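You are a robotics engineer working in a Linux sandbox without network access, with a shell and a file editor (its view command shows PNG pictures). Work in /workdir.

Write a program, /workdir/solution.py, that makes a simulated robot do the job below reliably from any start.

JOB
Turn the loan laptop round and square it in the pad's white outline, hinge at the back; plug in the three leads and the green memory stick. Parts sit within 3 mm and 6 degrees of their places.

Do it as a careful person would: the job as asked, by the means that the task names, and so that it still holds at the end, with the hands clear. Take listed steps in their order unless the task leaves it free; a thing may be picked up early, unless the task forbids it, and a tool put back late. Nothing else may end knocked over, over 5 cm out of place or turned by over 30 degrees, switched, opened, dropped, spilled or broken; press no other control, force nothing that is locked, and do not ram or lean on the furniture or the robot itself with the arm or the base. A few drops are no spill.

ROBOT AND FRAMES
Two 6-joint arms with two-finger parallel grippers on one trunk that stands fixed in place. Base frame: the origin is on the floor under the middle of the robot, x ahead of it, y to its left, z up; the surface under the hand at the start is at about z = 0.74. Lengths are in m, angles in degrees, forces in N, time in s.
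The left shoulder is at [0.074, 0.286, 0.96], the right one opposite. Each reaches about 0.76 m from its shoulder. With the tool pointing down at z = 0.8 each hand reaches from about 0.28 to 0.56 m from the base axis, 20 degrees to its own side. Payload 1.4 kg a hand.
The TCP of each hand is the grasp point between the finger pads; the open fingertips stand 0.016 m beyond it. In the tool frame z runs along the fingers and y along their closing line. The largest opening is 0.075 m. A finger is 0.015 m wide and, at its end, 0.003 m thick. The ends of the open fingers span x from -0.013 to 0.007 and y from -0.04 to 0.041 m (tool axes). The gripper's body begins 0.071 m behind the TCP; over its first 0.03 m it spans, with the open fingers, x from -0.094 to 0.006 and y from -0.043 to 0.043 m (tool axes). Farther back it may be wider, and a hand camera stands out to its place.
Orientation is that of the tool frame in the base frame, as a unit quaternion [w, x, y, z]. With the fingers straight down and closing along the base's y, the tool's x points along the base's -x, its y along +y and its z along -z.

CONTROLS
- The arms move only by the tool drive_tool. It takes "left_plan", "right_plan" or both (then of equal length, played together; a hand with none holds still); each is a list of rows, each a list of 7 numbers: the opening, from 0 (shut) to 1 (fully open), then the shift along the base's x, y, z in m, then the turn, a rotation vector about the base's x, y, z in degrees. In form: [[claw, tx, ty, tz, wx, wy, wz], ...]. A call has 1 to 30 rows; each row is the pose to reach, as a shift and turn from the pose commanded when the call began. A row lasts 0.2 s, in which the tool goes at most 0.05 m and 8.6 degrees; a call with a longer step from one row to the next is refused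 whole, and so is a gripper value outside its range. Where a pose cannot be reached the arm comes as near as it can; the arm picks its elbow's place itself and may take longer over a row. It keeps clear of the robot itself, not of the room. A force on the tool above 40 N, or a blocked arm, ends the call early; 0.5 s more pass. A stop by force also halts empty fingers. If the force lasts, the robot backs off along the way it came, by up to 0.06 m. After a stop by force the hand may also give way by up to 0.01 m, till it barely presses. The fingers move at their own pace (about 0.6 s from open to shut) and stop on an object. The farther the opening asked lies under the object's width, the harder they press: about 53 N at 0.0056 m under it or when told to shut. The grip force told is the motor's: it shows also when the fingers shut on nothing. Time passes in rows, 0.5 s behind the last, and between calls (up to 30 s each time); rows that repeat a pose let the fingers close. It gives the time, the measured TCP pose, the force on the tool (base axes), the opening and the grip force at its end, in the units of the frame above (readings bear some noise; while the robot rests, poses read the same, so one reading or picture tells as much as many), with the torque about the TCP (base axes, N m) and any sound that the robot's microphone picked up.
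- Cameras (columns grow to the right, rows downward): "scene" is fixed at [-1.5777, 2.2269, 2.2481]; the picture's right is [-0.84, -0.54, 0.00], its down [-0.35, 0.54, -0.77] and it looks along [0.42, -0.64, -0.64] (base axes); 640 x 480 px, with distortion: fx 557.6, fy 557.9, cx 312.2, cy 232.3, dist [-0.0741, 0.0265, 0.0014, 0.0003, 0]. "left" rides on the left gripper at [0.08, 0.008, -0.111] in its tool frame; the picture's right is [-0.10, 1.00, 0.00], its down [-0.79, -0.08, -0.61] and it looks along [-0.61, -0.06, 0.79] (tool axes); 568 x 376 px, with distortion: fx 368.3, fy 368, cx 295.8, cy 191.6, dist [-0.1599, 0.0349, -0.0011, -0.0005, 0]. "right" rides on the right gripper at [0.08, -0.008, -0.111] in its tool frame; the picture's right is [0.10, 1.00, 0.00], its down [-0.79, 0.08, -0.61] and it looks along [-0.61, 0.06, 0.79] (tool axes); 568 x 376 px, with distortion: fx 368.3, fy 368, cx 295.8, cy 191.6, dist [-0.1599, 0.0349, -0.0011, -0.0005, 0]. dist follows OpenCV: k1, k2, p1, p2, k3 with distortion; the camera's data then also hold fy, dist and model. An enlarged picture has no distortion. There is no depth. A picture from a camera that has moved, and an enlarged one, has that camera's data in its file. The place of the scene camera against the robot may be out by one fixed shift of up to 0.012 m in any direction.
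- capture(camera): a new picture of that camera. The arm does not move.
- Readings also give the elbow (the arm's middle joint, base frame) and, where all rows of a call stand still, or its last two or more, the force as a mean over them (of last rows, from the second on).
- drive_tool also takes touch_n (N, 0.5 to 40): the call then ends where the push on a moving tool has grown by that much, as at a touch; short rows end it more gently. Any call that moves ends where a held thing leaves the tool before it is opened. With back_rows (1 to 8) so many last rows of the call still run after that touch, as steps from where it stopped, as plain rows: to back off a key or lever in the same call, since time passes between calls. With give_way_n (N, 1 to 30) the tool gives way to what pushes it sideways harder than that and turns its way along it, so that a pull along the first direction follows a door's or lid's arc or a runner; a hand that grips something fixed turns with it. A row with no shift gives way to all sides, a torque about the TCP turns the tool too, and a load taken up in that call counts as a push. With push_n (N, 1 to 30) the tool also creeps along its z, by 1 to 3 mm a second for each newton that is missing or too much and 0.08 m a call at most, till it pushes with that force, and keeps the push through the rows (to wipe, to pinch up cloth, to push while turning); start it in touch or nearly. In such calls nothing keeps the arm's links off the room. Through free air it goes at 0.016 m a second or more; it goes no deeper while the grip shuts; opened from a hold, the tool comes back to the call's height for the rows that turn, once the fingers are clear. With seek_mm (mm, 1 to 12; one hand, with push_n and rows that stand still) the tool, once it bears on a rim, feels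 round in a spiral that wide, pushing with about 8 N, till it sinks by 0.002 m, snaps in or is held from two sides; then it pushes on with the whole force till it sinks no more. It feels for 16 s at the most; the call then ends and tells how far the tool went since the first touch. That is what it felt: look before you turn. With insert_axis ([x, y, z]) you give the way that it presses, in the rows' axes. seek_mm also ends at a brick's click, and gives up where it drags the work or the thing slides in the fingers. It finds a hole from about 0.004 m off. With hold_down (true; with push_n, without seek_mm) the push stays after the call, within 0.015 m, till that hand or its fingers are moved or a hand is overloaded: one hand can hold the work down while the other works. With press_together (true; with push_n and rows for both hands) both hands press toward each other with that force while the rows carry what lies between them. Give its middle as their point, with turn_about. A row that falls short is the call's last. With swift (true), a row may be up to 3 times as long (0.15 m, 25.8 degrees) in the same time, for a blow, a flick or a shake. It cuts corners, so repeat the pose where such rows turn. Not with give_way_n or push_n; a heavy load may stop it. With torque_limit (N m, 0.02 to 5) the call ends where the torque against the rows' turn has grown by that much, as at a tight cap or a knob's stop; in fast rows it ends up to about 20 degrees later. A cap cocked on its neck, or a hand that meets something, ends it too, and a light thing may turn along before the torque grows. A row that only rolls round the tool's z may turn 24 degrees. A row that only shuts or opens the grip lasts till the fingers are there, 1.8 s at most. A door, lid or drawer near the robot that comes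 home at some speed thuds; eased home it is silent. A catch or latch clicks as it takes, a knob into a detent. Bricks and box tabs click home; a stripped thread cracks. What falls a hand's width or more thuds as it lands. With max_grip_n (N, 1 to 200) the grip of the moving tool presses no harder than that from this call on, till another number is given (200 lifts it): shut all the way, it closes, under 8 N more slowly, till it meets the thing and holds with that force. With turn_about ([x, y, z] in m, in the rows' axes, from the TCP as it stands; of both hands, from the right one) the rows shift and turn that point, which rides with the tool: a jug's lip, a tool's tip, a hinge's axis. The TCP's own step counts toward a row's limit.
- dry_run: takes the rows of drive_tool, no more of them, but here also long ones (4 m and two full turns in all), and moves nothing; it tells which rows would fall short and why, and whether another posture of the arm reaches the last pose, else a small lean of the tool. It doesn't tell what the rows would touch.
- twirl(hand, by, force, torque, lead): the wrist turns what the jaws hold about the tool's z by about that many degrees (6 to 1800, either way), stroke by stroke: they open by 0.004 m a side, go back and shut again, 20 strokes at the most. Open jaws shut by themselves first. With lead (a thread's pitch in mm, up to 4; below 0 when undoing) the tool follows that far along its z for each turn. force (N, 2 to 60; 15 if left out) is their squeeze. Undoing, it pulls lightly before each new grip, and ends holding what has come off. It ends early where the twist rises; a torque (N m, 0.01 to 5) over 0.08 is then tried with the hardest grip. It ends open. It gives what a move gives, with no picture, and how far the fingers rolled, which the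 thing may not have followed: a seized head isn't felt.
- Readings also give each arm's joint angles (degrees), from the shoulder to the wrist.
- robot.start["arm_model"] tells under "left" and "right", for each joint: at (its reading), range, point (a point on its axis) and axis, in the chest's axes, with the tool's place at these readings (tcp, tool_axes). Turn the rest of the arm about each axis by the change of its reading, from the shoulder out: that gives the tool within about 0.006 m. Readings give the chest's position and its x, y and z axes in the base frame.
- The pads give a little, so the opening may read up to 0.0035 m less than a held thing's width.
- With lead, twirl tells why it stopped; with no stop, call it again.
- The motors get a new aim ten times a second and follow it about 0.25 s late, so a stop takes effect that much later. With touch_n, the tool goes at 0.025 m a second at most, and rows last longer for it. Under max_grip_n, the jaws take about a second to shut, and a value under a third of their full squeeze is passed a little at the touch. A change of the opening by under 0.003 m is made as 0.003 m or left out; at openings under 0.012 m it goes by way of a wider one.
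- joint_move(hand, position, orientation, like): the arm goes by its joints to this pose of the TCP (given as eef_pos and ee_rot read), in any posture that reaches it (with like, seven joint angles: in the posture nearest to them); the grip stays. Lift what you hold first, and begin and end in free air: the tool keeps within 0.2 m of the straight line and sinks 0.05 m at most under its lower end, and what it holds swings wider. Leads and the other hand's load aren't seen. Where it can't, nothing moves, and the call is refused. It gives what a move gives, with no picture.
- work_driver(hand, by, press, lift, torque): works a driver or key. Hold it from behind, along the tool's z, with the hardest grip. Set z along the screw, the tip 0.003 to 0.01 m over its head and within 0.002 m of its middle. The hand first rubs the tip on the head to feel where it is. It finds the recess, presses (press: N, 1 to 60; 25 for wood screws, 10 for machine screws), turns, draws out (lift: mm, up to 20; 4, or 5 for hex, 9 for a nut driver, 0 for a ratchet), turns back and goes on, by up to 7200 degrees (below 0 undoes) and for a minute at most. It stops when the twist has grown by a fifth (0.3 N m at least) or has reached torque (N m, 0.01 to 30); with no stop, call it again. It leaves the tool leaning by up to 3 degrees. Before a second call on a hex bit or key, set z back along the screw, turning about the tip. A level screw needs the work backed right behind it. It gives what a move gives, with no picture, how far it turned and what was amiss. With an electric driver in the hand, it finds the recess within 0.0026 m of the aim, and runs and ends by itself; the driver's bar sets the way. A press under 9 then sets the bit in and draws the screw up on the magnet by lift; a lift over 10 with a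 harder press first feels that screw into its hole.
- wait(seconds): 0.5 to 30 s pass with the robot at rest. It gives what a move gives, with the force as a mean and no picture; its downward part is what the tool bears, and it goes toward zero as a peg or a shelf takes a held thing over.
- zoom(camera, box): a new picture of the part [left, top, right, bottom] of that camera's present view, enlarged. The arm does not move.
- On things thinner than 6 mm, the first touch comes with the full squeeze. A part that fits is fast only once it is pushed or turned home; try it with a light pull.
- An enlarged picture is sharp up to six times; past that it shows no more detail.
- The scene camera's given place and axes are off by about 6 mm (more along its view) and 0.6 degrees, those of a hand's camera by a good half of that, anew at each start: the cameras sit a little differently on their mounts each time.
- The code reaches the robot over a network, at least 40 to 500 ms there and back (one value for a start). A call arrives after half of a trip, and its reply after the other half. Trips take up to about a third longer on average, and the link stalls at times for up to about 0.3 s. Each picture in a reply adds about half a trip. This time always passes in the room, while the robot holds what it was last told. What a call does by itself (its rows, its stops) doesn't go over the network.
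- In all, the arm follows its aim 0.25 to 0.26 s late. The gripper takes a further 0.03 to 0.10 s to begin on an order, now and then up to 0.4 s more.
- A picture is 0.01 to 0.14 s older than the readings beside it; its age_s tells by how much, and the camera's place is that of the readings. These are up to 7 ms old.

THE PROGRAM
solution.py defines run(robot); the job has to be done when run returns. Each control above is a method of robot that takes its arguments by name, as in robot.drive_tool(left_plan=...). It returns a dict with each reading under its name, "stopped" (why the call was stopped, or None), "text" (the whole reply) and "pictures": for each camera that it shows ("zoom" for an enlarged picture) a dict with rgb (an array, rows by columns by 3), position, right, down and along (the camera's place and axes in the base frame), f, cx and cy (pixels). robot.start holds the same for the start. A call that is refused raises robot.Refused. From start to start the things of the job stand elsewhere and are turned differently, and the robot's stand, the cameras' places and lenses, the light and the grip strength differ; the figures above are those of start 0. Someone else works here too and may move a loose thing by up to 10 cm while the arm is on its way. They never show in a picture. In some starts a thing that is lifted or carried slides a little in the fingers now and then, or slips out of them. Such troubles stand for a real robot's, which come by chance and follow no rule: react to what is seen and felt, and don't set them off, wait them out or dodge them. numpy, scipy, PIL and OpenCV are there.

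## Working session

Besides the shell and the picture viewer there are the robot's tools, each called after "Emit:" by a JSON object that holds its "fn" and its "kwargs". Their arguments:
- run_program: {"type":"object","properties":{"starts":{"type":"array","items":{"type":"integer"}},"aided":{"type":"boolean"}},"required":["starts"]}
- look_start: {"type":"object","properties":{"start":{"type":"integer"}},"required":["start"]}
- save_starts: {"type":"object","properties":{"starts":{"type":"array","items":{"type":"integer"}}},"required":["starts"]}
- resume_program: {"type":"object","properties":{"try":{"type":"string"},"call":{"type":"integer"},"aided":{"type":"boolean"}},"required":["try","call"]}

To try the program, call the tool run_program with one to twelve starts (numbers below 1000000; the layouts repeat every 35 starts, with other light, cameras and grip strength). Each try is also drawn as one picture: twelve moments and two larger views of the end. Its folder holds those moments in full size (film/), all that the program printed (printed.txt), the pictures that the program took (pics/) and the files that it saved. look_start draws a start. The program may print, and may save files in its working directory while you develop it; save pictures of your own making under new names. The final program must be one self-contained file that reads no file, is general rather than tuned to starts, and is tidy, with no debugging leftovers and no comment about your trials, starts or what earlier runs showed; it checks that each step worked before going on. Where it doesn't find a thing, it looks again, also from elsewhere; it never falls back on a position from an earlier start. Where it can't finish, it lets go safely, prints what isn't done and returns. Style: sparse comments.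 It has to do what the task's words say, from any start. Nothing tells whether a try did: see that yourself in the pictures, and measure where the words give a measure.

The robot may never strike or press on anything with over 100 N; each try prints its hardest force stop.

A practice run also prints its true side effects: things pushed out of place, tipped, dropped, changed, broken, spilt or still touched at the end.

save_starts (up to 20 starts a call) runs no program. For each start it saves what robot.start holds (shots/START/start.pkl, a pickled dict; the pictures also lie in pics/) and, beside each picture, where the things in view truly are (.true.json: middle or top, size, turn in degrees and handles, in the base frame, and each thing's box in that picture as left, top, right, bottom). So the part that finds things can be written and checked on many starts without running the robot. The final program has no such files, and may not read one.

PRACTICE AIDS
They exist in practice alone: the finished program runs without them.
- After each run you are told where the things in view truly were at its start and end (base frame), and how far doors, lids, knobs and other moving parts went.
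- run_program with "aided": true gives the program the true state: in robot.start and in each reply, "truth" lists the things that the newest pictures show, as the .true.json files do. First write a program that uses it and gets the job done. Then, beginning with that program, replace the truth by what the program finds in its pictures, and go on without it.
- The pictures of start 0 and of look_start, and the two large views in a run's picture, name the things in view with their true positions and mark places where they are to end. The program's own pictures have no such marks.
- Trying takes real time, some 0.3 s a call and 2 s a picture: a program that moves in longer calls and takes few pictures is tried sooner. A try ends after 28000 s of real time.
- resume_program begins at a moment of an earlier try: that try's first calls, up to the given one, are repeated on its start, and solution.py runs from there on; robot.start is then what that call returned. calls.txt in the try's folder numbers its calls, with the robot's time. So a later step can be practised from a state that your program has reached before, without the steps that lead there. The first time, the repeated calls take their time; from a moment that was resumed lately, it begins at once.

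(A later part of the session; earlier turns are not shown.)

View /workdir/view/a.png

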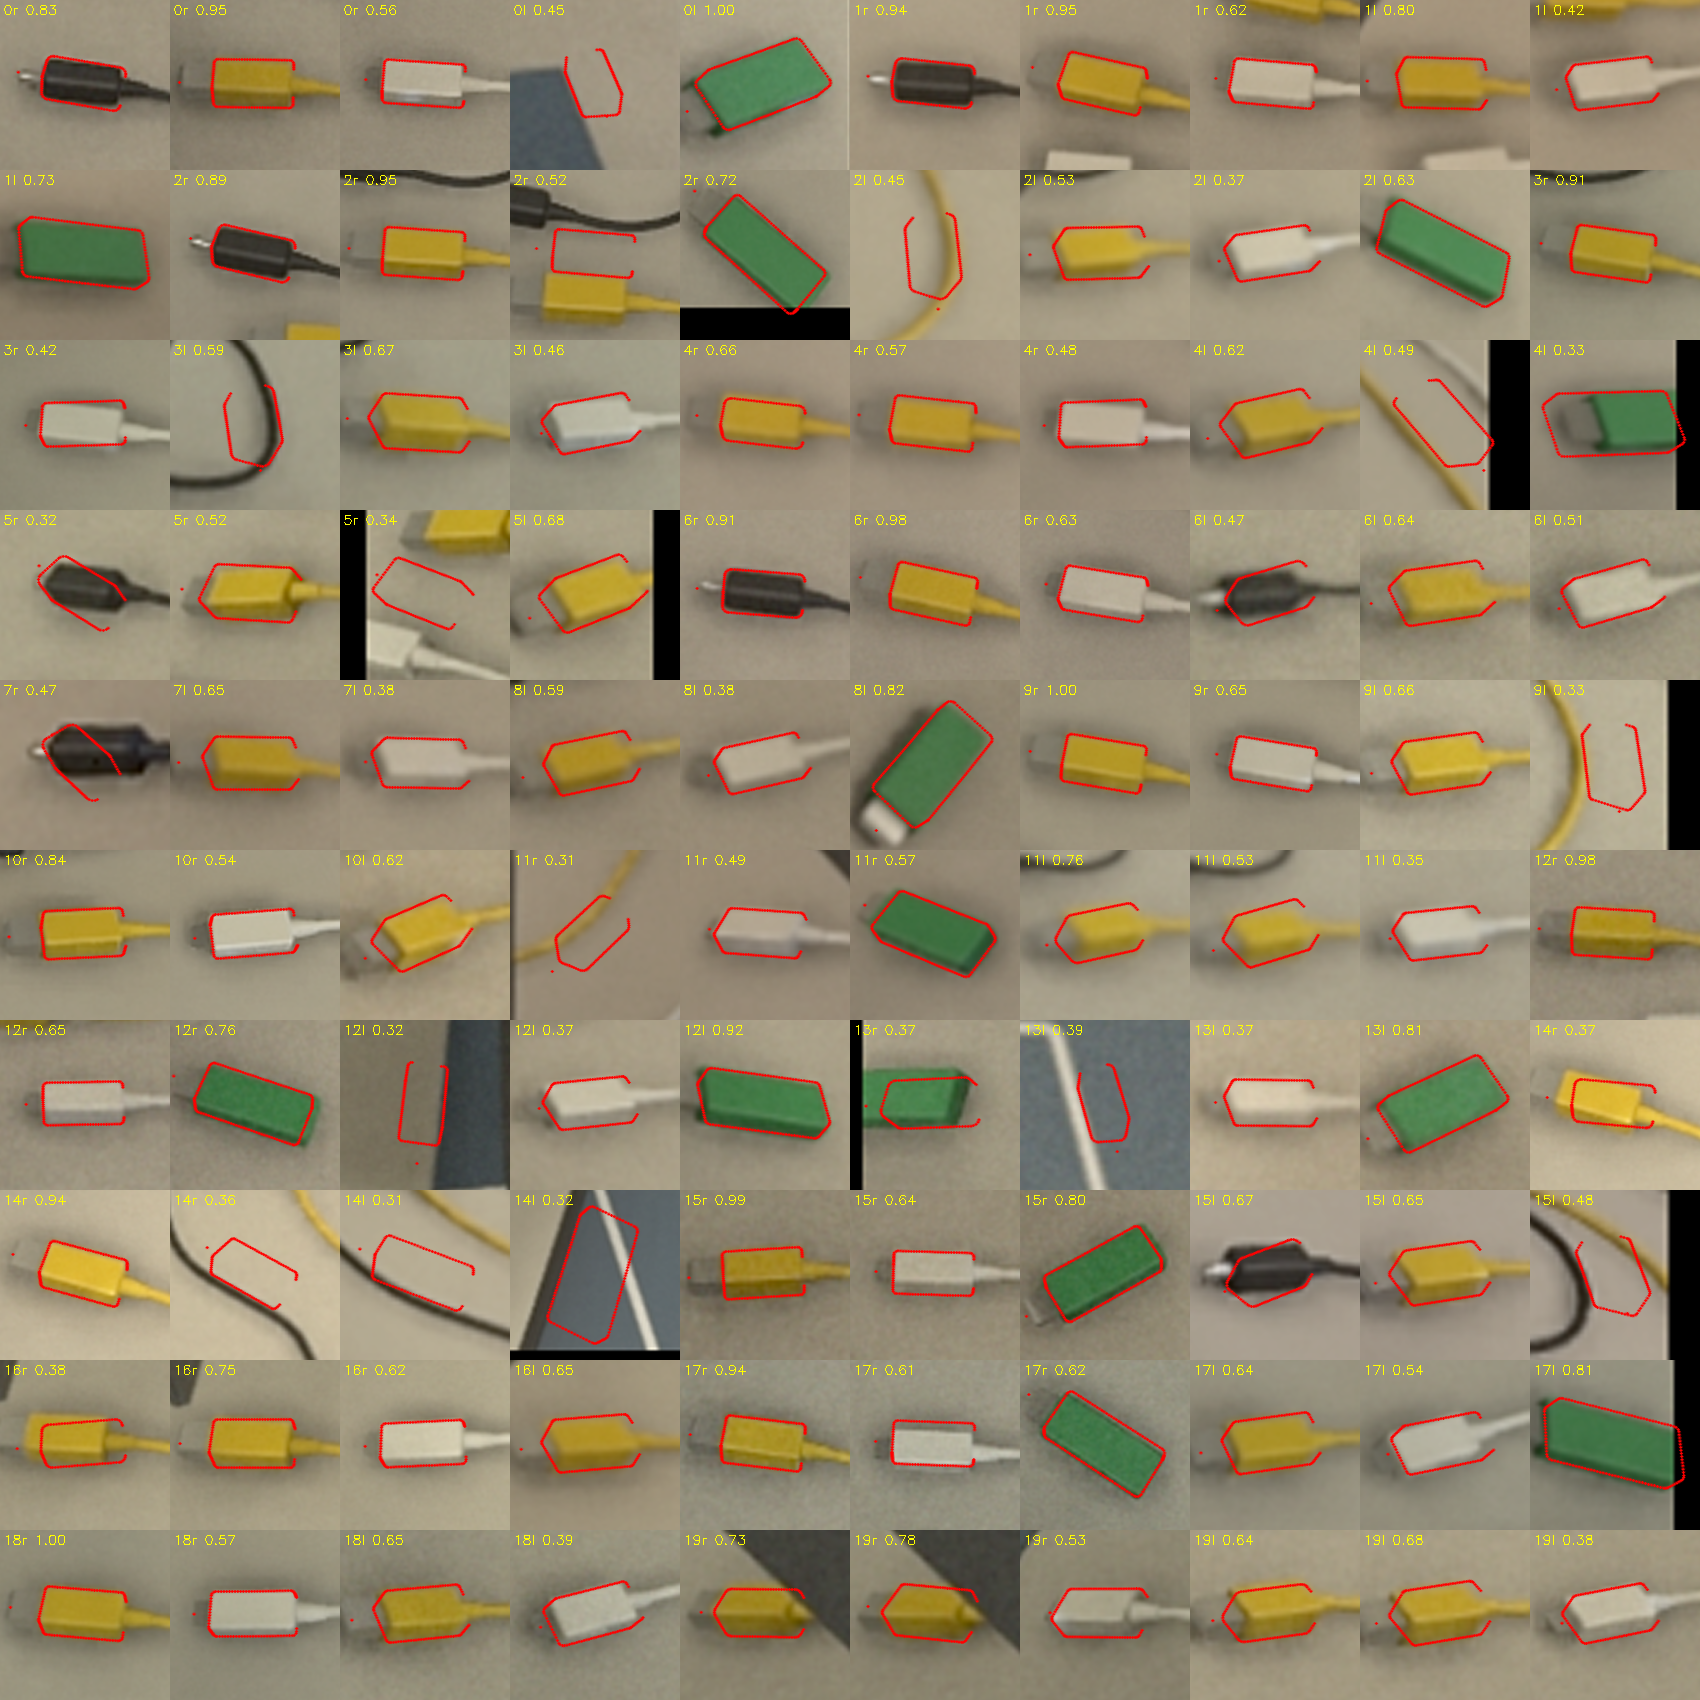

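```bash
cd /workdir && ls src tools && wc -l src/* && cat src/a_arm.py
```

```text
src:
a_arm.py
b_view.py
b_wparts.py
c_world.py
d_look.py
e_push.py

tools:
arm.py
ba.py
base.py
cam.py
dbg.py
e1.py
e10.py
e11.py
e2.py
e3.py
e4.py
e5.py
e6.py
e7.py
e8.py
e9.py
kin.py
lib.py
mont.py
plot.py
summ.py
t1.py
t_find.py
t_lag.py
t_plan.py
t_track.py
vis.py
  206 src/a_arm.py
  356 src/b_view.py
  122 src/b_wparts.py
  167 src/c_world.py
  110 src/d_look.py
  168 src/e_push.py
 1129 total
"""Square the loan laptop in the pad's outline, then plug in its three leads and the memory stick.

Places are in the pad's frame (origin in the middle of the outline, x to the back) unless named otherwise.
"""
import copy
import itertools

import cv2
import numpy as np
from scipy.ndimage import gaussian_filter1d, map_coordinates
from scipy.spatial.transform import Rotation

DEG = np.pi / 180
EX, EY, EZ = np.eye(3)
DOWN = np.diag([-1.0, 1.0, -1.0])
norm = np.linalg.norm

OPENING = 0.075
FINGERTIP = np.array([0.005, 0, 0.016])
STIFFNESS = np.array([80.0, 80.0, 80.0, 10.0, 10.0, 10.0])
LAG = np.array([0.25, 0.7, 0.75, 0.6, 0.62, 0.55]) * DEG


class Trouble(Exception):
    """A step did not work."""


def rmat(v):
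    return Rotation.from_rotvec(v).as_matrix()


def rvec(R):
    return Rotation.from_matrix(R).as_rotvec()


def skew(a):
    return np.array([[0, -a[2], a[1]], [a[2], 0, -a[0]], [-a[1], a[0], 0]])


def about(axis, angle):
    K = skew(axis)
    return np.eye(3) + np.sin(angle) * K + (1 - np.cos(angle)) * K @ K


def rz(angle):
    return about(EZ, angle)


def wrap(angle):
    return (angle + np.pi) % (2 * np.pi) - np.pi


def unit(v):
    return v / (norm(v, axis=-1, keepdims=True) + 1e-12)


class Arm:
    """One soft arm, commanded joint by joint: q is where it reads, aim is what it was last told."""

    def __init__(self, robot, hand):
        self.robot, self.hand = robot, hand
        self.side = 1 if hand == 'left' else -1
        model, chest = robot.start['arm_model'][hand], np.array(robot.start['chest position'])
        self.used = [i for i, a in enumerate(model['axis']) if norm(a) > 0.5]
        self.zero = np.array(model['at'])[self.used] * DEG
        self.limits = np.array(model['range'])[self.used] * DEG
        self.points = np.array(model['point'])[self.used] + chest
        self.axes = unit(np.array(model['axis'])[self.used])
        self.tcp = np.array(model['tcp']) + chest
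        self.tool = rmat(rvec(np.array(model['tool_axes']).T))
        tcp, R, _, P = self.chain(np.array([0, 0, 90, 90, 90, 0]) * DEG)
        self.shoulder, self.upper, self.fore = P[1], P[2] - P[1], P[3] - P[2]
        self.drop = P[3, 2] - P[4, 2]
        self.wrist = (np.array([P[3, 0], P[3, 1], P[4, 2]]) - tcp) @ R
        self.read(robot.start)
        self.aim, self.claw = self.q.copy(), min(1.0, self.gap / OPENING)

    def chain(self, q):
        """Base-frame TCP, tool axes, Jacobian and joint places."""
        R, t, axes, points = np.eye(3), np.zeros(3), [], []
        for axis, point, angle in zip(self.axes, self.points, q - self.zero):
            axes.append(R @ axis)
            points.append(R @ point + t)
            turn = about(axis, angle)
            t, R = t + R @ (point - turn @ point), R @ turn
        tcp, axes, points = R @ self.tcp + t, np.array(axes), np.array(points)
        return tcp, R @ self.tool, np.vstack([np.cross(axes, tcp - points).T, axes.T]), points

    def solve(self, p, R):
        """Joint angles for base-frame poses, and their least distance from a limit (below 0: out of reach)."""
        w = p + R @ self.wrist - self.points[0]
        heading = np.arctan2(w[..., 1], w[..., 0])
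        out = np.stack([np.cos(heading), np.sin(heading), 0 * heading], -1)
        across = np.cross(EZ, out)
        z = R[..., 2]
        pitch = np.arctan2((z * out).sum(-1), z[..., 2]) % (2 * np.pi)
        r = norm(w[..., :2], axis=-1) - (self.shoulder - self.points[0])[0] - self.drop * np.sin(pitch)
        h = w[..., 2] + (self.points[0] - self.shoulder)[2] - self.drop * np.cos(pitch)
        a, b = norm(self.upper), norm(self.fore)
        cos = (r * r + h * h - a * a - b * b) / (2 * a * b)
        bend = np.arccos(np.clip(cos, -1, 1))
        lift = np.arctan2(r, h) - np.arctan2(b * np.sin(bend), a + b * np.cos(bend))
        elbow = bend + np.arctan2(self.fore[2], self.fore[0])
        hinge = np.cos(pitch)[..., None] * out - np.sin(pitch)[..., None] * EZ
        roll = np.arctan2((R[..., 1] * hinge).sum(-1), (R[..., 0] * hinge).sum(-1))
        lean = np.arcsin(np.clip((z * across).sum(-1), -1, 1))
        q = np.stack([-self.side * heading, lift, elbow, pitch - lift - elbow,
                      np.pi / 2 + self.side * lean, self.side * roll], -1)
        margin = np.minimum(q - self.limits[:, 0], self.limits[:, 1] - q).min(-1)
        return q, np.minimum(margin, np.where(cos < 1, bend - 15 * DEG, -cos))

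    def read(self, reply):
        q = np.array(reply[self.hand + '_joint angles'])[self.used] * DEG
        tcp, R, J, _ = self.chain(q)
        told = Rotation.from_quat(np.roll(reply[self.hand + '_ee_rot'], -1)).as_matrix()
        weight = np.repeat([1 / 1e-4, 1 / 1.2e-3], 3)
        error = np.r_[reply[self.hand + '_eef_pos'] - tcp, rvec(told @ R.T)] * weight
        J = J * weight[:, None]
        self.q = q + np.linalg.solve(J.T @ J + np.eye(6) / 7e-4 ** 2, J.T @ error)
        self.gap = reply[self.hand + '_finger_gap']
        self.force = np.array(reply[self.hand + '_wrist_force'])

    def rows(self, aims):
        p0, R0 = self.chain(self.aim)[:2]
        poses = [self.chain(aim)[:2] for aim in aims]
        return [[self.claw, *map(float, p - p0), *map(float, rvec(R @ R0.T) / DEG)] for p, R in poses]

    def ramp(self, goal, least=1, start=None, pace=1.0):
        start = self.aim if start is None else start
        p0, R0 = self.chain(start)[:2]
        p, R, J, _ = self.chain(goal)
        speed = np.maximum(np.abs(J @ (goal - start)), np.abs(self.chain(start)[2] @ (goal - start)))
        n = max(least, int(np.ceil(max(norm(speed[:3]) / 0.035, norm(speed[3:]) / (7 * DEG)) / pace)))
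        return [start + (goal - start) * k / n for k in range(1, n + 1)]

    def load(self, force, q=None):
        """The lead that the aim needs for the fingertips to press with this force."""
        _, R, J, _ = self.chain(self.q if q is None else q)
        return J.T @ np.r_[force, np.cross(R @ FINGERTIP, force)] / STIFFNESS

    def lag(self, q):
        """How far friction holds each joint back; the shoulder's grows with its load."""
        return LAG + np.eye(6)[1] * 0.7 * DEG * max(np.sin(q[1]), 0)

    def lead(self, q, way):
        """How far the aim has to be ahead of joints that come to q this way."""
        return 0.95 * self.lag(q) * np.clip(way / (0.3 * DEG), -1, 1)

    def step(self, shift):
        """The joints' turn that shifts the tool by a little."""
        return np.linalg.solve(self.chain(self.q)[2], np.r_[shift, 0, 0, 0])



class Body:
    """Both arms, and the calls that move them."""

    def __init__(self, robot):
        self.robot = robot
        self.left, self.right = self.arms = [Arm(robot, hand) for hand in ('left', 'right')]
        self.reply = robot.start

    def take(self, reply):
        self.reply = reply
        for arm in self.arms:
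            arm.read(reply)

    def anchor(self, arm, q):
        """Go to q by an absolute move, after which the aim is known."""
        p, R = arm.chain(q)[:2]
        like = np.zeros(7)
        like[arm.used] = q / DEG
        turn = np.roll(Rotation.from_matrix(R).as_quat(), 1)
        self.take(self.robot.joint_move(hand=arm.hand, position=p.tolist(), orientation=turn.tolist(),
                                        like=like.tolist()))
        arm.aim = q.copy()

    def play(self, plans, hold=0, **options):
        """Play lists of aims for one arm or both."""
        length = max(map(len, plans.values())) + hold
        plans = {arm: aims + aims[-1:] * (length - len(aims)) for arm, aims in plans.items()}
        for k in range(0, length, 30):
            self.take(self.robot.drive_tool(**{arm.hand + '_plan': arm.rows(aims[k:k + 30])
                                               for arm, aims in plans.items()}, **options))
            for arm, aims in plans.items():
                arm.aim = aims[k:k + 30][-1].copy()
            why = self.reply['stopped'] or next((key for key in self.reply if 'out of reach' in key), None)
            if why:
                for arm in plans:
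                    self.take(self.robot.drive_tool(**{arm.hand + '_plan': [[arm.claw, 0, 0, 0.02, 0, 0, 0]]}))
                    self.anchor(arm, np.clip(arm.q, arm.limits[:, 0] + DEG, arm.limits[:, 1] - DEG))
                raise Trouble(f'a move ended early: {why}')

    def can_go(self, arm, *path):
        return 'every row is in reach' in self.robot.dry_run(**{arm.hand + '_plan': arm.rows(path)})

    def go(self, arm, *path, hold=2, pace=1.0):
        aims = [arm.aim]
        for q in path[:-1]:
            aims += arm.ramp(q, start=aims[-1], pace=pace)
        last = path[-1] + arm.lead(path[-1], path[-1] - (path[-2] if len(path) > 1 else arm.q))
        self.play({arm: aims[1:] + arm.ramp(last, start=aims[-1], pace=pace)}, hold)

    def grip(self, arm, width, hold=3):
        arm.claw = width / OPENING
        self.play({arm: [arm.aim]}, hold)
```

```bash
cd /workdir && cat src/b_view.py src/b_wparts.py
```

```text
PAD_LOW, PAD_HIGH = np.array([-0.18, -0.225]), np.array([0.24, 0.375])
OUTLINE = np.array([0.116, 0.167])
HALF = np.array([0.11, 0.161])
LID, FEET, FILLET = 0.0265, 0.0028, 0.004
TABLE = -0.001


def disk(r):
    return cv2.getStructuringElement(cv2.MORPH_ELLIPSE, (2 * r + 1, 2 * r + 1))


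def finger_mask(hand, claw, shape):
    c = claw
    near = [(293 - 93 * c, 148 + 4 * c), (298 - 86 * c, 170), (298 - 86 * c, 376), (150 - 40 * c, 376),
            (195 - 133 * c, 300), (272 - 95 * c, 195)]
    far = [(297 + 96 * c, 148 - 8 * c), (292 + 98 * c, 170), (300 + 112 * c, 376), (420 + 100 * c, 376),
           (402 + 158 * c, 320), (385 + 135 * c, 272 - 17 * c), (315 + 105 * c, 192 - 22 * c)]
    mask = np.zeros(shape, np.uint8)
    for outline in (np.array(near, float), np.array(far, float)):
        if hand == 'right':
            outline[:, 0] = 588 - outline[:, 0]
        cv2.fillPoly(mask, [outline.round().astype(np.int32)], 1)
    mask[318:, int(130 - 130 * c):int(490 + 80 * c)] = 1
    return cv2.dilate(mask, disk(15)) > 0


class View:
    """A hand camera's picture; p and R are the camera's place in the pad's frame."""

    def __init__(self, picture, arm, whole=None):
        self.arm, self.q = arm, arm.q.copy()
        self.rgb = picture['rgb'].astype(np.float32)
        self.f = np.array([picture['f'], picture.get('fy', picture['f'])])
        self.c = np.array([picture['cx'], picture['cy']])
        self.dist = np.array(picture.get('dist', np.zeros(5)), float)
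        tcp, R = arm.chain(arm.q)[:2]
        self.mount = R.T @ (picture['position'] - tcp)
        self.mount_axes = R.T @ rmat(rvec(np.column_stack([picture[k] for k in ('right', 'down', 'along')])))
        self.p, self.R, self.boxes = np.zeros(3), np.eye(3), []
        shape = self.rgb.shape[:2]
        if whole is None:
            self.free = ~finger_mask(arm.hand, min(1.0, arm.gap / OPENING), shape)
        else:
            grid = np.stack(np.meshgrid(np.arange(shape[1]), np.arange(shape[0])), -1)
            self.free = whole.inside(whole.free, whole.pixels(self.rays(grid)))
        self.free[:3] = self.free[-3:] = self.free[:, :3] = self.free[:, -3:] = False
        self.soft = cv2.GaussianBlur(self.rgb, (0, 0), 1.2) + 1
        self.hue = np.log(self.soft[..., 2] / self.soft[..., 0])
        lit = self.free & (self.soft[..., 1] > 20)
        self.grey_hue, self.pad_hue = self.hues(self.hue[lit]) if whole is None else (whole.grey_hue, whole.pad_hue)
        self.blue = lit & (self.hue > (self.grey_hue + self.pad_hue) / 2 + 0.04) & (self.hue < self.pad_hue + 0.3)
        self.warm = self.rgb[..., 0] - self.rgb[..., 2] * np.exp(-self.pad_hue)
        self.lum = self.rgb.mean(2)
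        self.level = np.median(self.lum[self.blue]) if self.blue.sum() > 500 else 0.5 * np.median(self.lum[lit])
        self.yellow = self.rgb[..., 0] - self.rgb[..., 2] * np.exp(-self.grey_hue)
        self.tint = self.level * np.log((self.rgb[..., 0] + 3) / (self.rgb[..., 2] + 3))

    @staticmethod
    def hues(hue):
        """Blue-to-red ratios (as logarithms) of the grey things and of the pad."""
        split, grey, pad = -0.03, -0.27, 0.21
        for _ in range(4):
            low, high = hue[(hue < split) & (hue > split - 0.45)], hue[(hue > split) & (hue < split + 0.45)]
            if len(low) > 2000:
                grey = np.median(low)
            pad = np.median(high) if len(high) > 2000 else grey + 0.48
            split = np.clip((grey + pad) / 2, -0.2, 0.15)
        return grey, pad

    def pixels(self, Q):
        z = np.maximum(Q[..., 2], 1e-3)
        x, y = Q[..., 0] / z, Q[..., 1] / z
        k1, k2, p1, p2, k3 = self.dist
        r2 = np.minimum(x * x + y * y, 2.0)
        k = 1 + r2 * (k1 + r2 * (k2 + r2 * k3))
        return np.stack([x * k + 2 * p1 * x * y + p2 * (r2 + 2 * x * x),
                         y * k + p1 * (r2 + 2 * y * y) + 2 * p2 * x * y], -1) * self.f + self.c

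    def project(self, P):
        return self.pixels((P - self.p) @ self.R)

    def rays(self, uv):
        d = (np.asarray(uv, float) - self.c) / self.f
        x, y = d[..., 0], d[..., 1]
        k1, k2, p1, p2, k3 = self.dist
        for _ in range(10 if self.dist.any() else 0):
            r2 = x * x + y * y
            k = 1 + r2 * (k1 + r2 * (k2 + r2 * k3))
            x, y = ((d[..., 0] - 2 * p1 * x * y - p2 * (r2 + 2 * x * x)) / k,
                    (d[..., 1] - p1 * (r2 + 2 * y * y) - 2 * p2 * x * y) / k)
        return np.stack([x, y, np.ones_like(x)], -1)

    def behind(self, P, z=0.0):
        """Where the lines of sight through P reach the height z."""
        return self.p + (P - self.p) * ((z - self.p[2]) / np.minimum(P[..., 2] - self.p[2], -1e-3))[..., None]

    @staticmethod
    def sample(image, uv):
        return map_coordinates(image, [uv[..., 1], uv[..., 0]], order=1, cval=0.0)

    @staticmethod
    def inside(mask, uv):
        u, (h, w) = np.round(uv).astype(int), mask.shape
        ok = (u[..., 0] >= 0) & (u[..., 0] < w) & (u[..., 1] >= 0) & (u[..., 1] < h)
        return ok & mask[u[..., 1].clip(0, h - 1), u[..., 0].clip(0, w - 1)]

    def shows(self, P):
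        return self.inside(self.free, self.project(P)) & ((P - self.p) @ self.R[:, 2] > 0.03) & ~self.blocked(P)

    def blocked(self, P):
        return np.any([np.zeros(P.shape[:-1])] + [hidden_by_box(self.p, P, *box) for box in self.boxes], 0)

    def cover(self, a, b, radius):
        """Rule out the part of the picture that a rod from a to b hides."""
        mask = np.zeros(self.free.shape, np.uint8)
        for P in np.linspace(a, b, 12):
            Q = (P - self.p) @ self.R
            if Q[2] > 0.03 and norm(Q[:2]) < 1.6 * Q[2]:
                cv2.circle(mask, tuple(int(u) for u in self.pixels(Q)), int(self.f[0] * radius / Q[2]), 1, -1)
        self.free &= mask == 0
        self.blue &= self.free

    def across(self, P, T, N):
        """Pixels of edge points, the directions along and across the edge, and pixels per metre across."""
        uv = self.project(P)
        along = unit(self.project(P + 1e-4 * T) - uv)
        normal = along[:, ::-1] * [1, -1]
        scale = ((self.project(P + 1e-4 * N) - uv) * normal).sum(1) / 1e-4
        return uv, along, normal * np.where(scale < 0, -1, 1)[:, None], np.abs(scale)

    def profiles(self, image, uv, along, normal, reach):
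        steps = np.arange(-2 * reach - 20, 2 * reach + 21) / 2
        S = uv[:, None] + steps[None, :, None] * normal[:, None]
        return steps, sum(self.sample(image, S + j * along[:, None]) for j in range(-2, 3)) / 5

    def probe(self, P, T, N, image, reach, ridge=False):
        """The strongest falling edge (or bright ridge) across each model point."""
        uv, along, normal, scale = self.across(P, T, N)
        steps, profile = self.profiles(image, uv, along, normal, reach)
        if ridge:
            response, width = np.zeros_like(profile), 0.0018 * scale
            for low, high, sigma in ((-1, 1.6, 2.6), (1.6, 2.6, 4.2), (2.6, 3.8, 6.4), (3.8, np.inf, 9.0)):
                i = (width > low) & (width <= high)
                response[i] = -2 * sigma ** 2 * gaussian_filter1d(profile[i], sigma, order=2, mode='nearest')
        else:
            response = -5.5 * gaussian_filter1d(profile, 2.2, order=1, mode='nearest')
        offset, strength = peaks(steps, response, reach)
        hit = uv + offset[:, None] * normal
        strength *= self.inside(self.free, hit + 3 * normal) & self.inside(self.free, hit - 3 * normal)
        return hit, normal, scale, strength


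def peaks(steps, response, reach):
    """Place and height of each row's best peak within reach; the height is 0 where there is none."""
    weight = np.where(np.abs(steps) <= reach, 1 - 0.4 * (steps / reach) ** 2, 0)
    i, row = (response * weight).argmax(1).clip(1, len(steps) - 2), np.arange(len(response))
    for _ in range(2):
        here = response[row, i]
        i = (i + (response[row, i + 1] > here) * 1 - (response[row, i - 1] > here) * 1).clip(1, len(steps) - 2)
    a, b, c = response[row, i - 1], response[row, i], response[row, i + 1]
    offset = steps[i] + 0.25 * (c - a) / np.maximum(2 * b - a - c, 1e-6)
    found = (b >= a) & (b >= c) & (np.abs(offset) < reach)
    return np.where(found, offset, 0), np.where(found, b, 0)


def edge(a, b, normal, step):
    """Points, tangents and outward normals along a straight edge."""
    a, b = np.array(a, float), np.array(b, float)
    n = max(2, int(norm(b - a) / step))
    return np.stack([a + (b - a) * ((np.arange(n) + 0.5) / n)[:, None], np.tile(unit(b - a), (n, 1)),
                     np.tile(np.array(normal, float), (n, 1))])


def frame(low, high, margin, step):
    (x0, y0), (x1, y1), m = low, high, margin
    return np.hstack([edge((x0, y0 + m, 0), (x0, y1 - m, 0), -EX, step), edge((x1, y0 + m, 0), (x1, y1 - m, 0), EX, step),
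                      edge((x0 + m, y0, 0), (x1 - m, y0, 0), -EY, step), edge((x0 + m, y1, 0), (x1 - m, y1, 0), EY, step)])


PAD_EDGE = frame(PAD_LOW, PAD_HIGH, 0.01, 0.007)
PAD_LINE = frame(-OUTLINE, OUTLINE, 0.012, 0.005)
LABEL_EDGE = frame((-0.09, -0.14), (-0.06, -0.07), 0.003, 0.005) + np.array([LID * EZ, 0 * EZ, 0 * EZ])[:, None]
HINGE_EDGE = edge((0.1046, -0.115, LID - 0.0012), (0.1046, 0.115, LID - 0.0012), EX, 0.007)
RIM, LINE, TOP, HINGE, LABEL, FOOT = range(6)


def from_laptop(pose, P):
    return P @ rz(pose[2]).T + [pose[0], pose[1], 0]


def to_laptop(pose, P):
    return (P - [pose[0], pose[1], 0]) @ rz(pose[2])


def on_pad(P, margin=0.0):
    return ((P[..., :2] > PAD_LOW + margin) & (P[..., :2] < PAD_HIGH - margin)).all(-1)


def near_line(view, P, pixels):
    return np.abs((np.abs(P[:, :2]) - OUTLINE).max(1)) < 0.0025 + pixels * norm(P - view.p, axis=1) / view.f[0]


def hidden_by_box(camera, P, middle, R, half):
    Q = (P - middle) @ R
    d = (camera - middle) @ R - Q
    d[np.abs(d) < 1e-9] = 1e-9
    a, b = (-half - Q) / d, (half - Q) / d
    return np.maximum(np.minimum(a, b).max(-1), 0) < np.maximum(a, b).min(-1)


def laptop_edges(camera):
    """The shut laptop's edges, by kind, for a camera at this place in the laptop's frame."""
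    a = np.linspace(0, np.pi / 2, 8)
    section = np.vstack([[0, FEET], np.column_stack([FILLET * (np.cos(a) - 1), LID + FILLET * (np.sin(a) - 1)])])
    edges = [(HINGE, HINGE_EDGE), (LABEL, LABEL_EDGE)]
    for axis, sign in ((0, -1), (0, 1), (1, -1), (1, 1)):
        out, along, span = sign * np.eye(3)[axis], np.eye(3)[1 - axis], HALF[1 - axis] - 0.011
        i = ((HALF[axis] + section[:, 0] - camera @ out) / (camera[2] - section[:, 1])).argmax()
        middle = out * (HALF[axis] + section[i, 0]) + section[i, 1] * EZ
        beside_hinge = (axis, sign) == (0, 1) and i > 0
        for u0, u1 in ((-span, -0.13), (0.13, span)) if beside_hinge else ((-span, span),):
            edges.append((TOP if i else FOOT, edge(middle + u0 * along, middle + u1 * along, out, 0.005)))
    return edges


def marks_in_view(view, pose):
    """The edges that this view should show: kind, points in their own frame, and in the pad's with their directions."""
    for kind, (P, T, N) in [(RIM, PAD_EDGE), (LINE, PAD_LINE)] + laptop_edges(to_laptop(pose, view.p)):
        W, group = P, (np.abs(N[:, 1]) > 0.5) + 2 * (kind > LINE)
        if kind > LINE:
            W, T, N = from_laptop(pose, P), T @ rz(pose[2]).T, N @ rz(pose[2]).T
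        seen = view.shows(W) & (unit(view.p - W)[:, 2] > 0.27)
        if kind <= LINE:
            seen &= ~hidden_by_box(view.p, W, np.r_[pose[:2], 0], rz(pose[2]), np.r_[HALF + 0.003, LID])
        elif kind in (TOP, FOOT):
            ground = view.behind(W)
            seen &= on_pad(ground, 0.008) & ~near_line(view, ground + 0.002 * N, 4)
        yield kind, group[seen], P[seen], W[seen], T[seen], N[seen]


def match_marks(view, pose, reach):
    """Pair the edges with the picture. Groups: the pad's edges across x and y, then the laptop's."""
    parts = []
    for kind, group, P, W, T, N in marks_in_view(view, pose):
        image, least = {RIM: (view.warm, 0.2), LINE: (view.lum, 0.25), TOP: (view.warm, 0.12), FOOT: (view.tint, 0.1),
                        HINGE: (view.lum, 0.25), LABEL: (view.yellow, 0.2)}[kind]
        hit, normal, scale, strength = view.probe(W, T, -N if kind == RIM else N, image, reach, kind == LINE)
        found = strength > least * view.level
        if kind == LINE:
            aside = (0.003 * scale + 4)[:, None] * normal
            found &= view.inside(view.blue, hit + aside) | view.inside(view.blue, hit - aside)
        elif kind == HINGE:
            found &= view.sample(view.lum, hit + 2 * normal) < 0.65 * view.sample(view.lum, hit - 4 * normal)
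            found &= ~view.inside(view.blue, hit - 4 * normal)
        elif kind != LABEL:
            found &= view.inside(view.blue, hit + 4.5 * normal)
        if kind in (TOP, FOOT):
            found &= ~near_line(view, view.behind(view.p + view.rays(hit) @ view.R.T), 2)
        parts.append((P, hit, normal, found, np.full(len(P), kind), group))
    return [np.concatenate(column) for column in zip(*parts)]


def pad_guesses(view, span, tilt):
    """Camera poses round the present one that explain the blue pad and its white line, best first."""
    blue = cv2.morphologyEx(view.blue.astype(np.uint8), cv2.MORPH_OPEN, disk(1))
    _, labels, stats, _ = cv2.connectedComponentsWithStats(blue)
    blue = (stats[:, 4] > 150)[labels] & (labels > 0)
    if blue.sum() < 2000:
        return []
    full = cv2.morphologyEx(blue.astype(np.uint8), cv2.MORPH_CLOSE, disk(8))
    red = cv2.GaussianBlur(view.rgb[..., 0], (0, 0), 0.8)
    ridge = cv2.morphologyEx(red, cv2.MORPH_TOPHAT, disk(8))
    clear = cv2.erode(view.free.astype(np.uint8), disk(5), borderValue=0) > 0

    def pick(mask, count):
        y, x = np.nonzero(mask)
        return np.column_stack([x, y])[np.linspace(0, len(x) - 1, min(count, len(x))).astype(int)]

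    line = pick((full > 0) & (ridge > 0.45 * (red - ridge) + 8) & view.free, 200)
    rim, inner = pick((full > cv2.erode(full, disk(1))) & clear, 300), pick(blue, 200)
    gy, gx = np.gradient(cv2.GaussianBlur(full.astype(np.float32), (0, 0), 2.5))
    out = -unit(np.column_stack([gx[rim[:, 1], rim[:, 0]], gy[rim[:, 1], rim[:, 0]]]))
    rays, cuts, rows = view.rays(np.vstack([line, rim, inner])), np.cumsum([len(line), len(rim)]), np.arange(len(rim))

    def flat(rays, x):
        r, p = rays @ (rmat(x[3:]) @ view.R).T, view.p + x[:3]
        return p[:2] + r[:, :2] * p[2] / np.maximum(-r[:, 2:], 0.05)

    at, aside, beyond = (flat(view.rays(rim + d), np.zeros(6)) for d in (0, out[:, ::-1] * [1, -1], out))
    normal = unit(aside - at)[:, ::-1] * [1, -1]
    normal *= np.sign((normal * (beyond - at)).sum(1))[:, None]
    axis = np.abs(normal).argmax(1)
    side, square = np.where(normal[rows, axis] > 0, PAD_HIGH[axis], PAD_LOW[axis]), np.abs(normal).max(1) > 0.92

    def misses(x, shift=np.zeros(2)):
        on_line, on_rim, within = (g + shift[..., None, :] for g in np.split(flat(rays, x), cuts))
        d = np.abs(on_line) - OUTLINE
        past = np.maximum(PAD_LOW - on_rim, on_rim - PAD_HIGH)[..., rows, 1 - axis] > 0.03
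        return (np.where(d.max(-1) > 0, norm(np.maximum(d, 0), axis=-1), d.max(-1)),
                np.where(square & ~past, on_rim[..., rows, axis] - side, 1.0),
                np.maximum(np.maximum(PAD_LOW - within, within - PAD_HIGH).max(-1), 0))

    def score(d, scale):
        a, b, c = (1 / (1 + (e / scale) ** 2) for e in d)
        return 1.5 * a.sum(-1) + b.sum(-1) + 3 * (c - 1).sum(-1)

    steps = np.arange(-span, span + 1e-6, 0.02)
    shifts = np.stack(np.meshgrid(steps, steps), -1).reshape(-1, 2)
    sigma, guesses = np.array([span, span, 0.012, tilt, tilt, tilt]), []
    for turn in np.vstack([np.zeros(3), tilt * np.eye(3), -tilt * np.eye(3)]):
        scores = score(misses(np.r_[0, 0, 0, turn], shifts), 0.02)
        for _ in range(2):
            x = np.r_[shifts[scores.argmax()], 0, turn]
            scores[norm(shifts - x[:2], axis=1) < 0.05] = -np.inf
            for scale in (0.025, 0.02, 0.015, 0.01, 0.007, 0.005, 0.004, 0.003):
                r, J = linearise(lambda y: np.concatenate(misses(y)), x, 1e-5)
                w = 0.05 / (1 + (r / scale) ** 2) ** 2 / scale ** 2 * (np.abs(J).max(1) < 50)
                x = x - np.linalg.solve(J.T @ (J * w[:, None]) + np.diag(sigma ** -2), J.T @ (w * r) + x / sigma ** 2)
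            guesses.append((score(misses(x), 0.004) - 3 * ((x / sigma)[2:] ** 2).sum(), x))
    best = []
    for _, x in sorted(guesses, key=lambda guess: -guess[0]):
        if all(norm(x[:3] - other[:3]) + 0.4 * norm(x[3:] - other[3:]) > 0.015 for other in best):
            best.append(x)
    return best[:3]


def linearise(function, x, step=1e-6):
    r = function(x)
    return r, np.column_stack([(function(x + step * e) - r) / step for e in np.eye(len(x))])


def laptop_guesses(view):
    """Poses (but for half a turn) at which the laptop would hide what is missing of the blue, best first."""
    cell, n = 0.004, 225
    steps = (np.arange(n) - n // 2) * cell
    middle = (PAD_LOW + PAD_HIGH) / 2
    P = np.stack(np.broadcast_arrays(middle[0] + steps[None], middle[1] + steps[:, None], LID / 2), -1)
    uv, seen = view.project(P), view.shows(P)
    blue = view.inside(cv2.morphologyEx(view.blue.astype(np.uint8), cv2.MORPH_CLOSE, disk(4)) > 0, uv) & seen
    evidence = ((seen & ~blue & on_pad(view.behind(P), 0.01)) - 1.5 * blue).astype(np.float32)
    found = []
    for angle in np.arange(0, 180, 2.5):
        M = cv2.getRotationMatrix2D((n // 2, n // 2), angle, 1)
        turned = cv2.warpAffine(evidence, M, (n, n))
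        inner, outer = (cv2.boxFilter(turned, -1, tuple(int(k) * 2 + 1 for k in (HALF + m) / cell), normalize=False,
                                      borderType=cv2.BORDER_CONSTANT) for m in (0.004, 0.03))
        _, top, _, at = cv2.minMaxLoc(1.5 * inner - 0.5 * outer)
        place = middle + (cv2.invertAffineTransform(M) @ [*at, 1] - n // 2) * cell
        found.append((top, np.r_[place, angle * DEG]))
    best = []
    for top, pose in sorted(found, key=lambda item: -item[0]):
        if top > 300 and all(abs(wrap(2 * (pose[2] - other[2]))) > 20 * DEG for other in best):
            best.append(pose)
    return best[:2]


class Part:
    """A plug or the stick. Its frame: origin in the middle of its body, y toward its metal nose, z up."""

    def __init__(self, name, body, nose, fillet, port_x, port_size):
        self.name, self.corded = name, 'lead' in name
        self.half, self.nose, self.fillet = np.array(body) / 2000, nose / 1000, fillet / 1000
        self.port, self.port_size = np.array([port_x / 1000, -HALF[1], 0.0106]), np.array(port_size) / 1000
        self.pose, self.grasp, self.home = None, None, False

    def key(self, view):
        """An image in which this part is brighter than what lies round it."""
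        red, green, blue = view.rgb.transpose(2, 0, 1)
        return {'black': -blue, 'white': blue, 'yellow': view.yellow, 'green': 2 * (green - red)}[self.name.split()[0]]

    def box(self, pose):
        """A box round the body, the nose and the boot: its middle, axes and half sizes."""
        back = 0.02 * self.corded
        return pose[0] + pose[1][:, 1] * (self.nose - back) / 2, pose[1], self.half + [0.001, (self.nose + back) / 2, 0.001]

    def silhouette(self, camera, step=0.001):
        """Points, tangents and outward normals of the rounded body's outline, for a camera here in its frame."""
        corners = np.array(list(itertools.product((-1, 1), repeat=3))) * (self.half - self.fillet)
        ahead = unit(-camera)
        side = unit(np.cross(ahead, [0.3, 0.5, -0.2]))
        flat = (corners - camera) @ np.array([side, np.cross(ahead, side)]).T / ((corners - camera) @ ahead)[:, None]
        hull = corners[cv2.convexHull(flat.astype(np.float32) * 1000, returnPoints=False).ravel()]
        following = np.roll(hull, -1, 0)
        normals = unit(np.cross(hull - camera, following - camera))
        normals *= np.sign(normals @ camera)[:, None]
        P, N = [], []
        for a, b, before, normal in zip(hull, following, np.roll(normals, 1, 0), normals):
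            bend, run = int(norm(normal - before) * self.fillet / step + 0.7), int(norm(b - a) / step) + 1
            P += [a] * bend + list(np.linspace(a, b, run))
            N += list(unit(np.linspace(before, normal, bend + 2)[1:-1])) + [normal] * run
        N = np.array(N)
        P = np.array(P) + self.fillet * N
        rays = unit(P - camera)
        boot = np.outer(-self.half[1] - np.linspace(0.001, 0.016, 6), EY) - camera
        keep = ~(self.corded & (norm(np.cross(rays[:, None], boot), axis=-1).min(1) < 0.0052))
        return P[keep], unit(np.cross(N, rays))[keep], N[keep]

    def fit(self, view, pose, sigma, reaches=(0.003, 0.002, 0.001, 0.0006), pinched=None):
        """The pose near this one (sigma: shifts and turns in its own axes) whose outline best fits the picture.

        Also gives the share of the outline that was found. The fingers hide its sides round y = pinched.
        """
        image, x, (p0, R0) = self.key(view), np.zeros(6), pose
        least = {'black': 0.1, 'white': 0.045}.get(self.name.split()[0], 0.15) * view.level
        moved = lambda y: (p0 + R0 @ y[:3], R0 @ rmat(y[3:]))
        for reach in reaches:
            p, R = moved(x)
            P, T, N = self.silhouette((view.p - p) @ R)
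            seen = view.shows(p + P @ R.T) if pinched is None else (np.abs(N[:, 0]) < 0.5) | (P[:, 1] < pinched - 0.006)
            if seen.sum() < 12:
                return pose, 0.0
            P, T, N, per_metre = P[seen], T[seen], N[seen], view.f[0] / norm(p - view.p)
            uv, along, normal, _ = view.across(p + P @ R.T, T @ R.T, N @ R.T)
            pixels = max(3, int(round(reach * per_metre)))
            steps, profile = view.profiles(image, uv, along, normal, pixels)
            blur = max(2.2, 0.0004 * per_metre)
            offset, strength = peaks(steps, -2.5 * blur * gaussian_filter1d(profile, blur, order=1, mode='nearest'), pixels)
            hit, scale = uv + offset[:, None] * normal, reach / 2.5

            def misses(y):
                p, R = moved(y)
                return ((view.project(p + P @ R.T) - hit) * normal).sum(1) / per_metre

            for _ in range(3):
                r, J = linearise(misses, x)
                w = 0.3 * np.minimum(strength / (2 * least), 1) ** 2 / (1 + (r / scale) ** 2) ** 2 / scale ** 2
                x = x - np.linalg.solve(J.T @ (J * w[:, None]) + np.diag(sigma ** -2.0), J.T @ (w * r) + x / sigma ** 2)
        return moved(x), np.mean((strength > least) & (np.abs(r) < max(0.0004, 1 / per_metre)))

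    def lying(self, x, y, yaw):
        return np.array([x, y, self.half[2] + (0 if on_pad(np.array([x, y])) else TABLE)]), rz(yaw)

    def sightings(self, view, middle, span):
        """Poses within span of middle at which a patch of this part's colour and size lies, best first."""
        cell = 0.001
        n = 2 * int((span + 0.04) / cell) + 1
        steps = (np.arange(n) - n // 2) * cell
        P = np.stack(np.broadcast_arrays(middle[0] + steps[None], middle[1] + steps[:, None], self.half[2]), -1)
        flat = cv2.remap(self.key(view), view.project(P).astype(np.float32), None, cv2.INTER_LINEAR)
        seen = view.shows(P).astype(np.float32)
        width, length = (2 * self.half[:2] / cell).astype(int)
        side, end, found = width // 2 + 7, length // 2 + 9, []
        for angle in range(-75, 76, 10):
            M = cv2.getRotationMatrix2D((n // 2, n // 2), angle, 1)
            mean, free = (cv2.blur(cv2.warpAffine(image, M, (n, n)), (5, 5)) for image in (flat, seen))
            at = lambda image, places: np.array([np.roll(image, (-v, -u), (0, 1)) for u, v in places])
            inner = list(itertools.product((4 - width // 2, width // 2 - 4), (5 - length // 2, 0, length // 2 - 5)))
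            outer = list(itertools.product((-side, side), (-length // 3, 0, length // 3))) + [(-7, end), (7, end)]
            inside, outside = at(mean, inner), np.where(at(free, outer) > 0.9, at(mean, outer), -255)
            score = (inside.min(0) + inside.mean(0)) / 2 - np.sort(outside, 0)[-2]
            score[(at(free, inner).min(0) < 0.9) | (at(free, outer).sum(0) < 5.9)] = 0
            for _ in range(2):
                _, top, _, spot = cv2.minMaxLoc(score)
                cv2.circle(score, spot, 25, 0, -1)
                found.append((top, *(middle[:2] + (cv2.invertAffineTransform(M) @ [*spot, 1] - n // 2) * cell), angle * DEG))
        best = []
        for top, *place in sorted(found, reverse=True):
            if top > 0.04 * view.level and all(norm(np.subtract(place, other)[:2]) > 0.015 for other in best):
                best.append(place)
        return [self.lying(*place) for place in best[:4]]

    def find(self, view, middle, span):
        """Where the part lies in this picture, or None."""
        sigma = np.array([0.005, 0.005, 0.001, 0.5 * DEG, 0.5 * DEG, 10 * DEG])
        for guess in self.sightings(view, middle, span):
            pose, share = self.fit(view, guess, sigma)
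            if share > 0.55:
                return pose
        return None


def make_parts():
    return [Part('black power lead', (13, 30, 13), 10, 2.5, 82, (6.4, 6.4)),
            Part('yellow network lead', (15, 30, 12), 13, 1.5, 30, (12.9, 9.0)),
            Part('white screen lead', (14, 30, 10), 6.5, 1.5, -22, (9.5, 3.6)),
            Part('green memory stick', (18, 41, 10), 12, 1.8, -74, (13.2, 5.6))]
```

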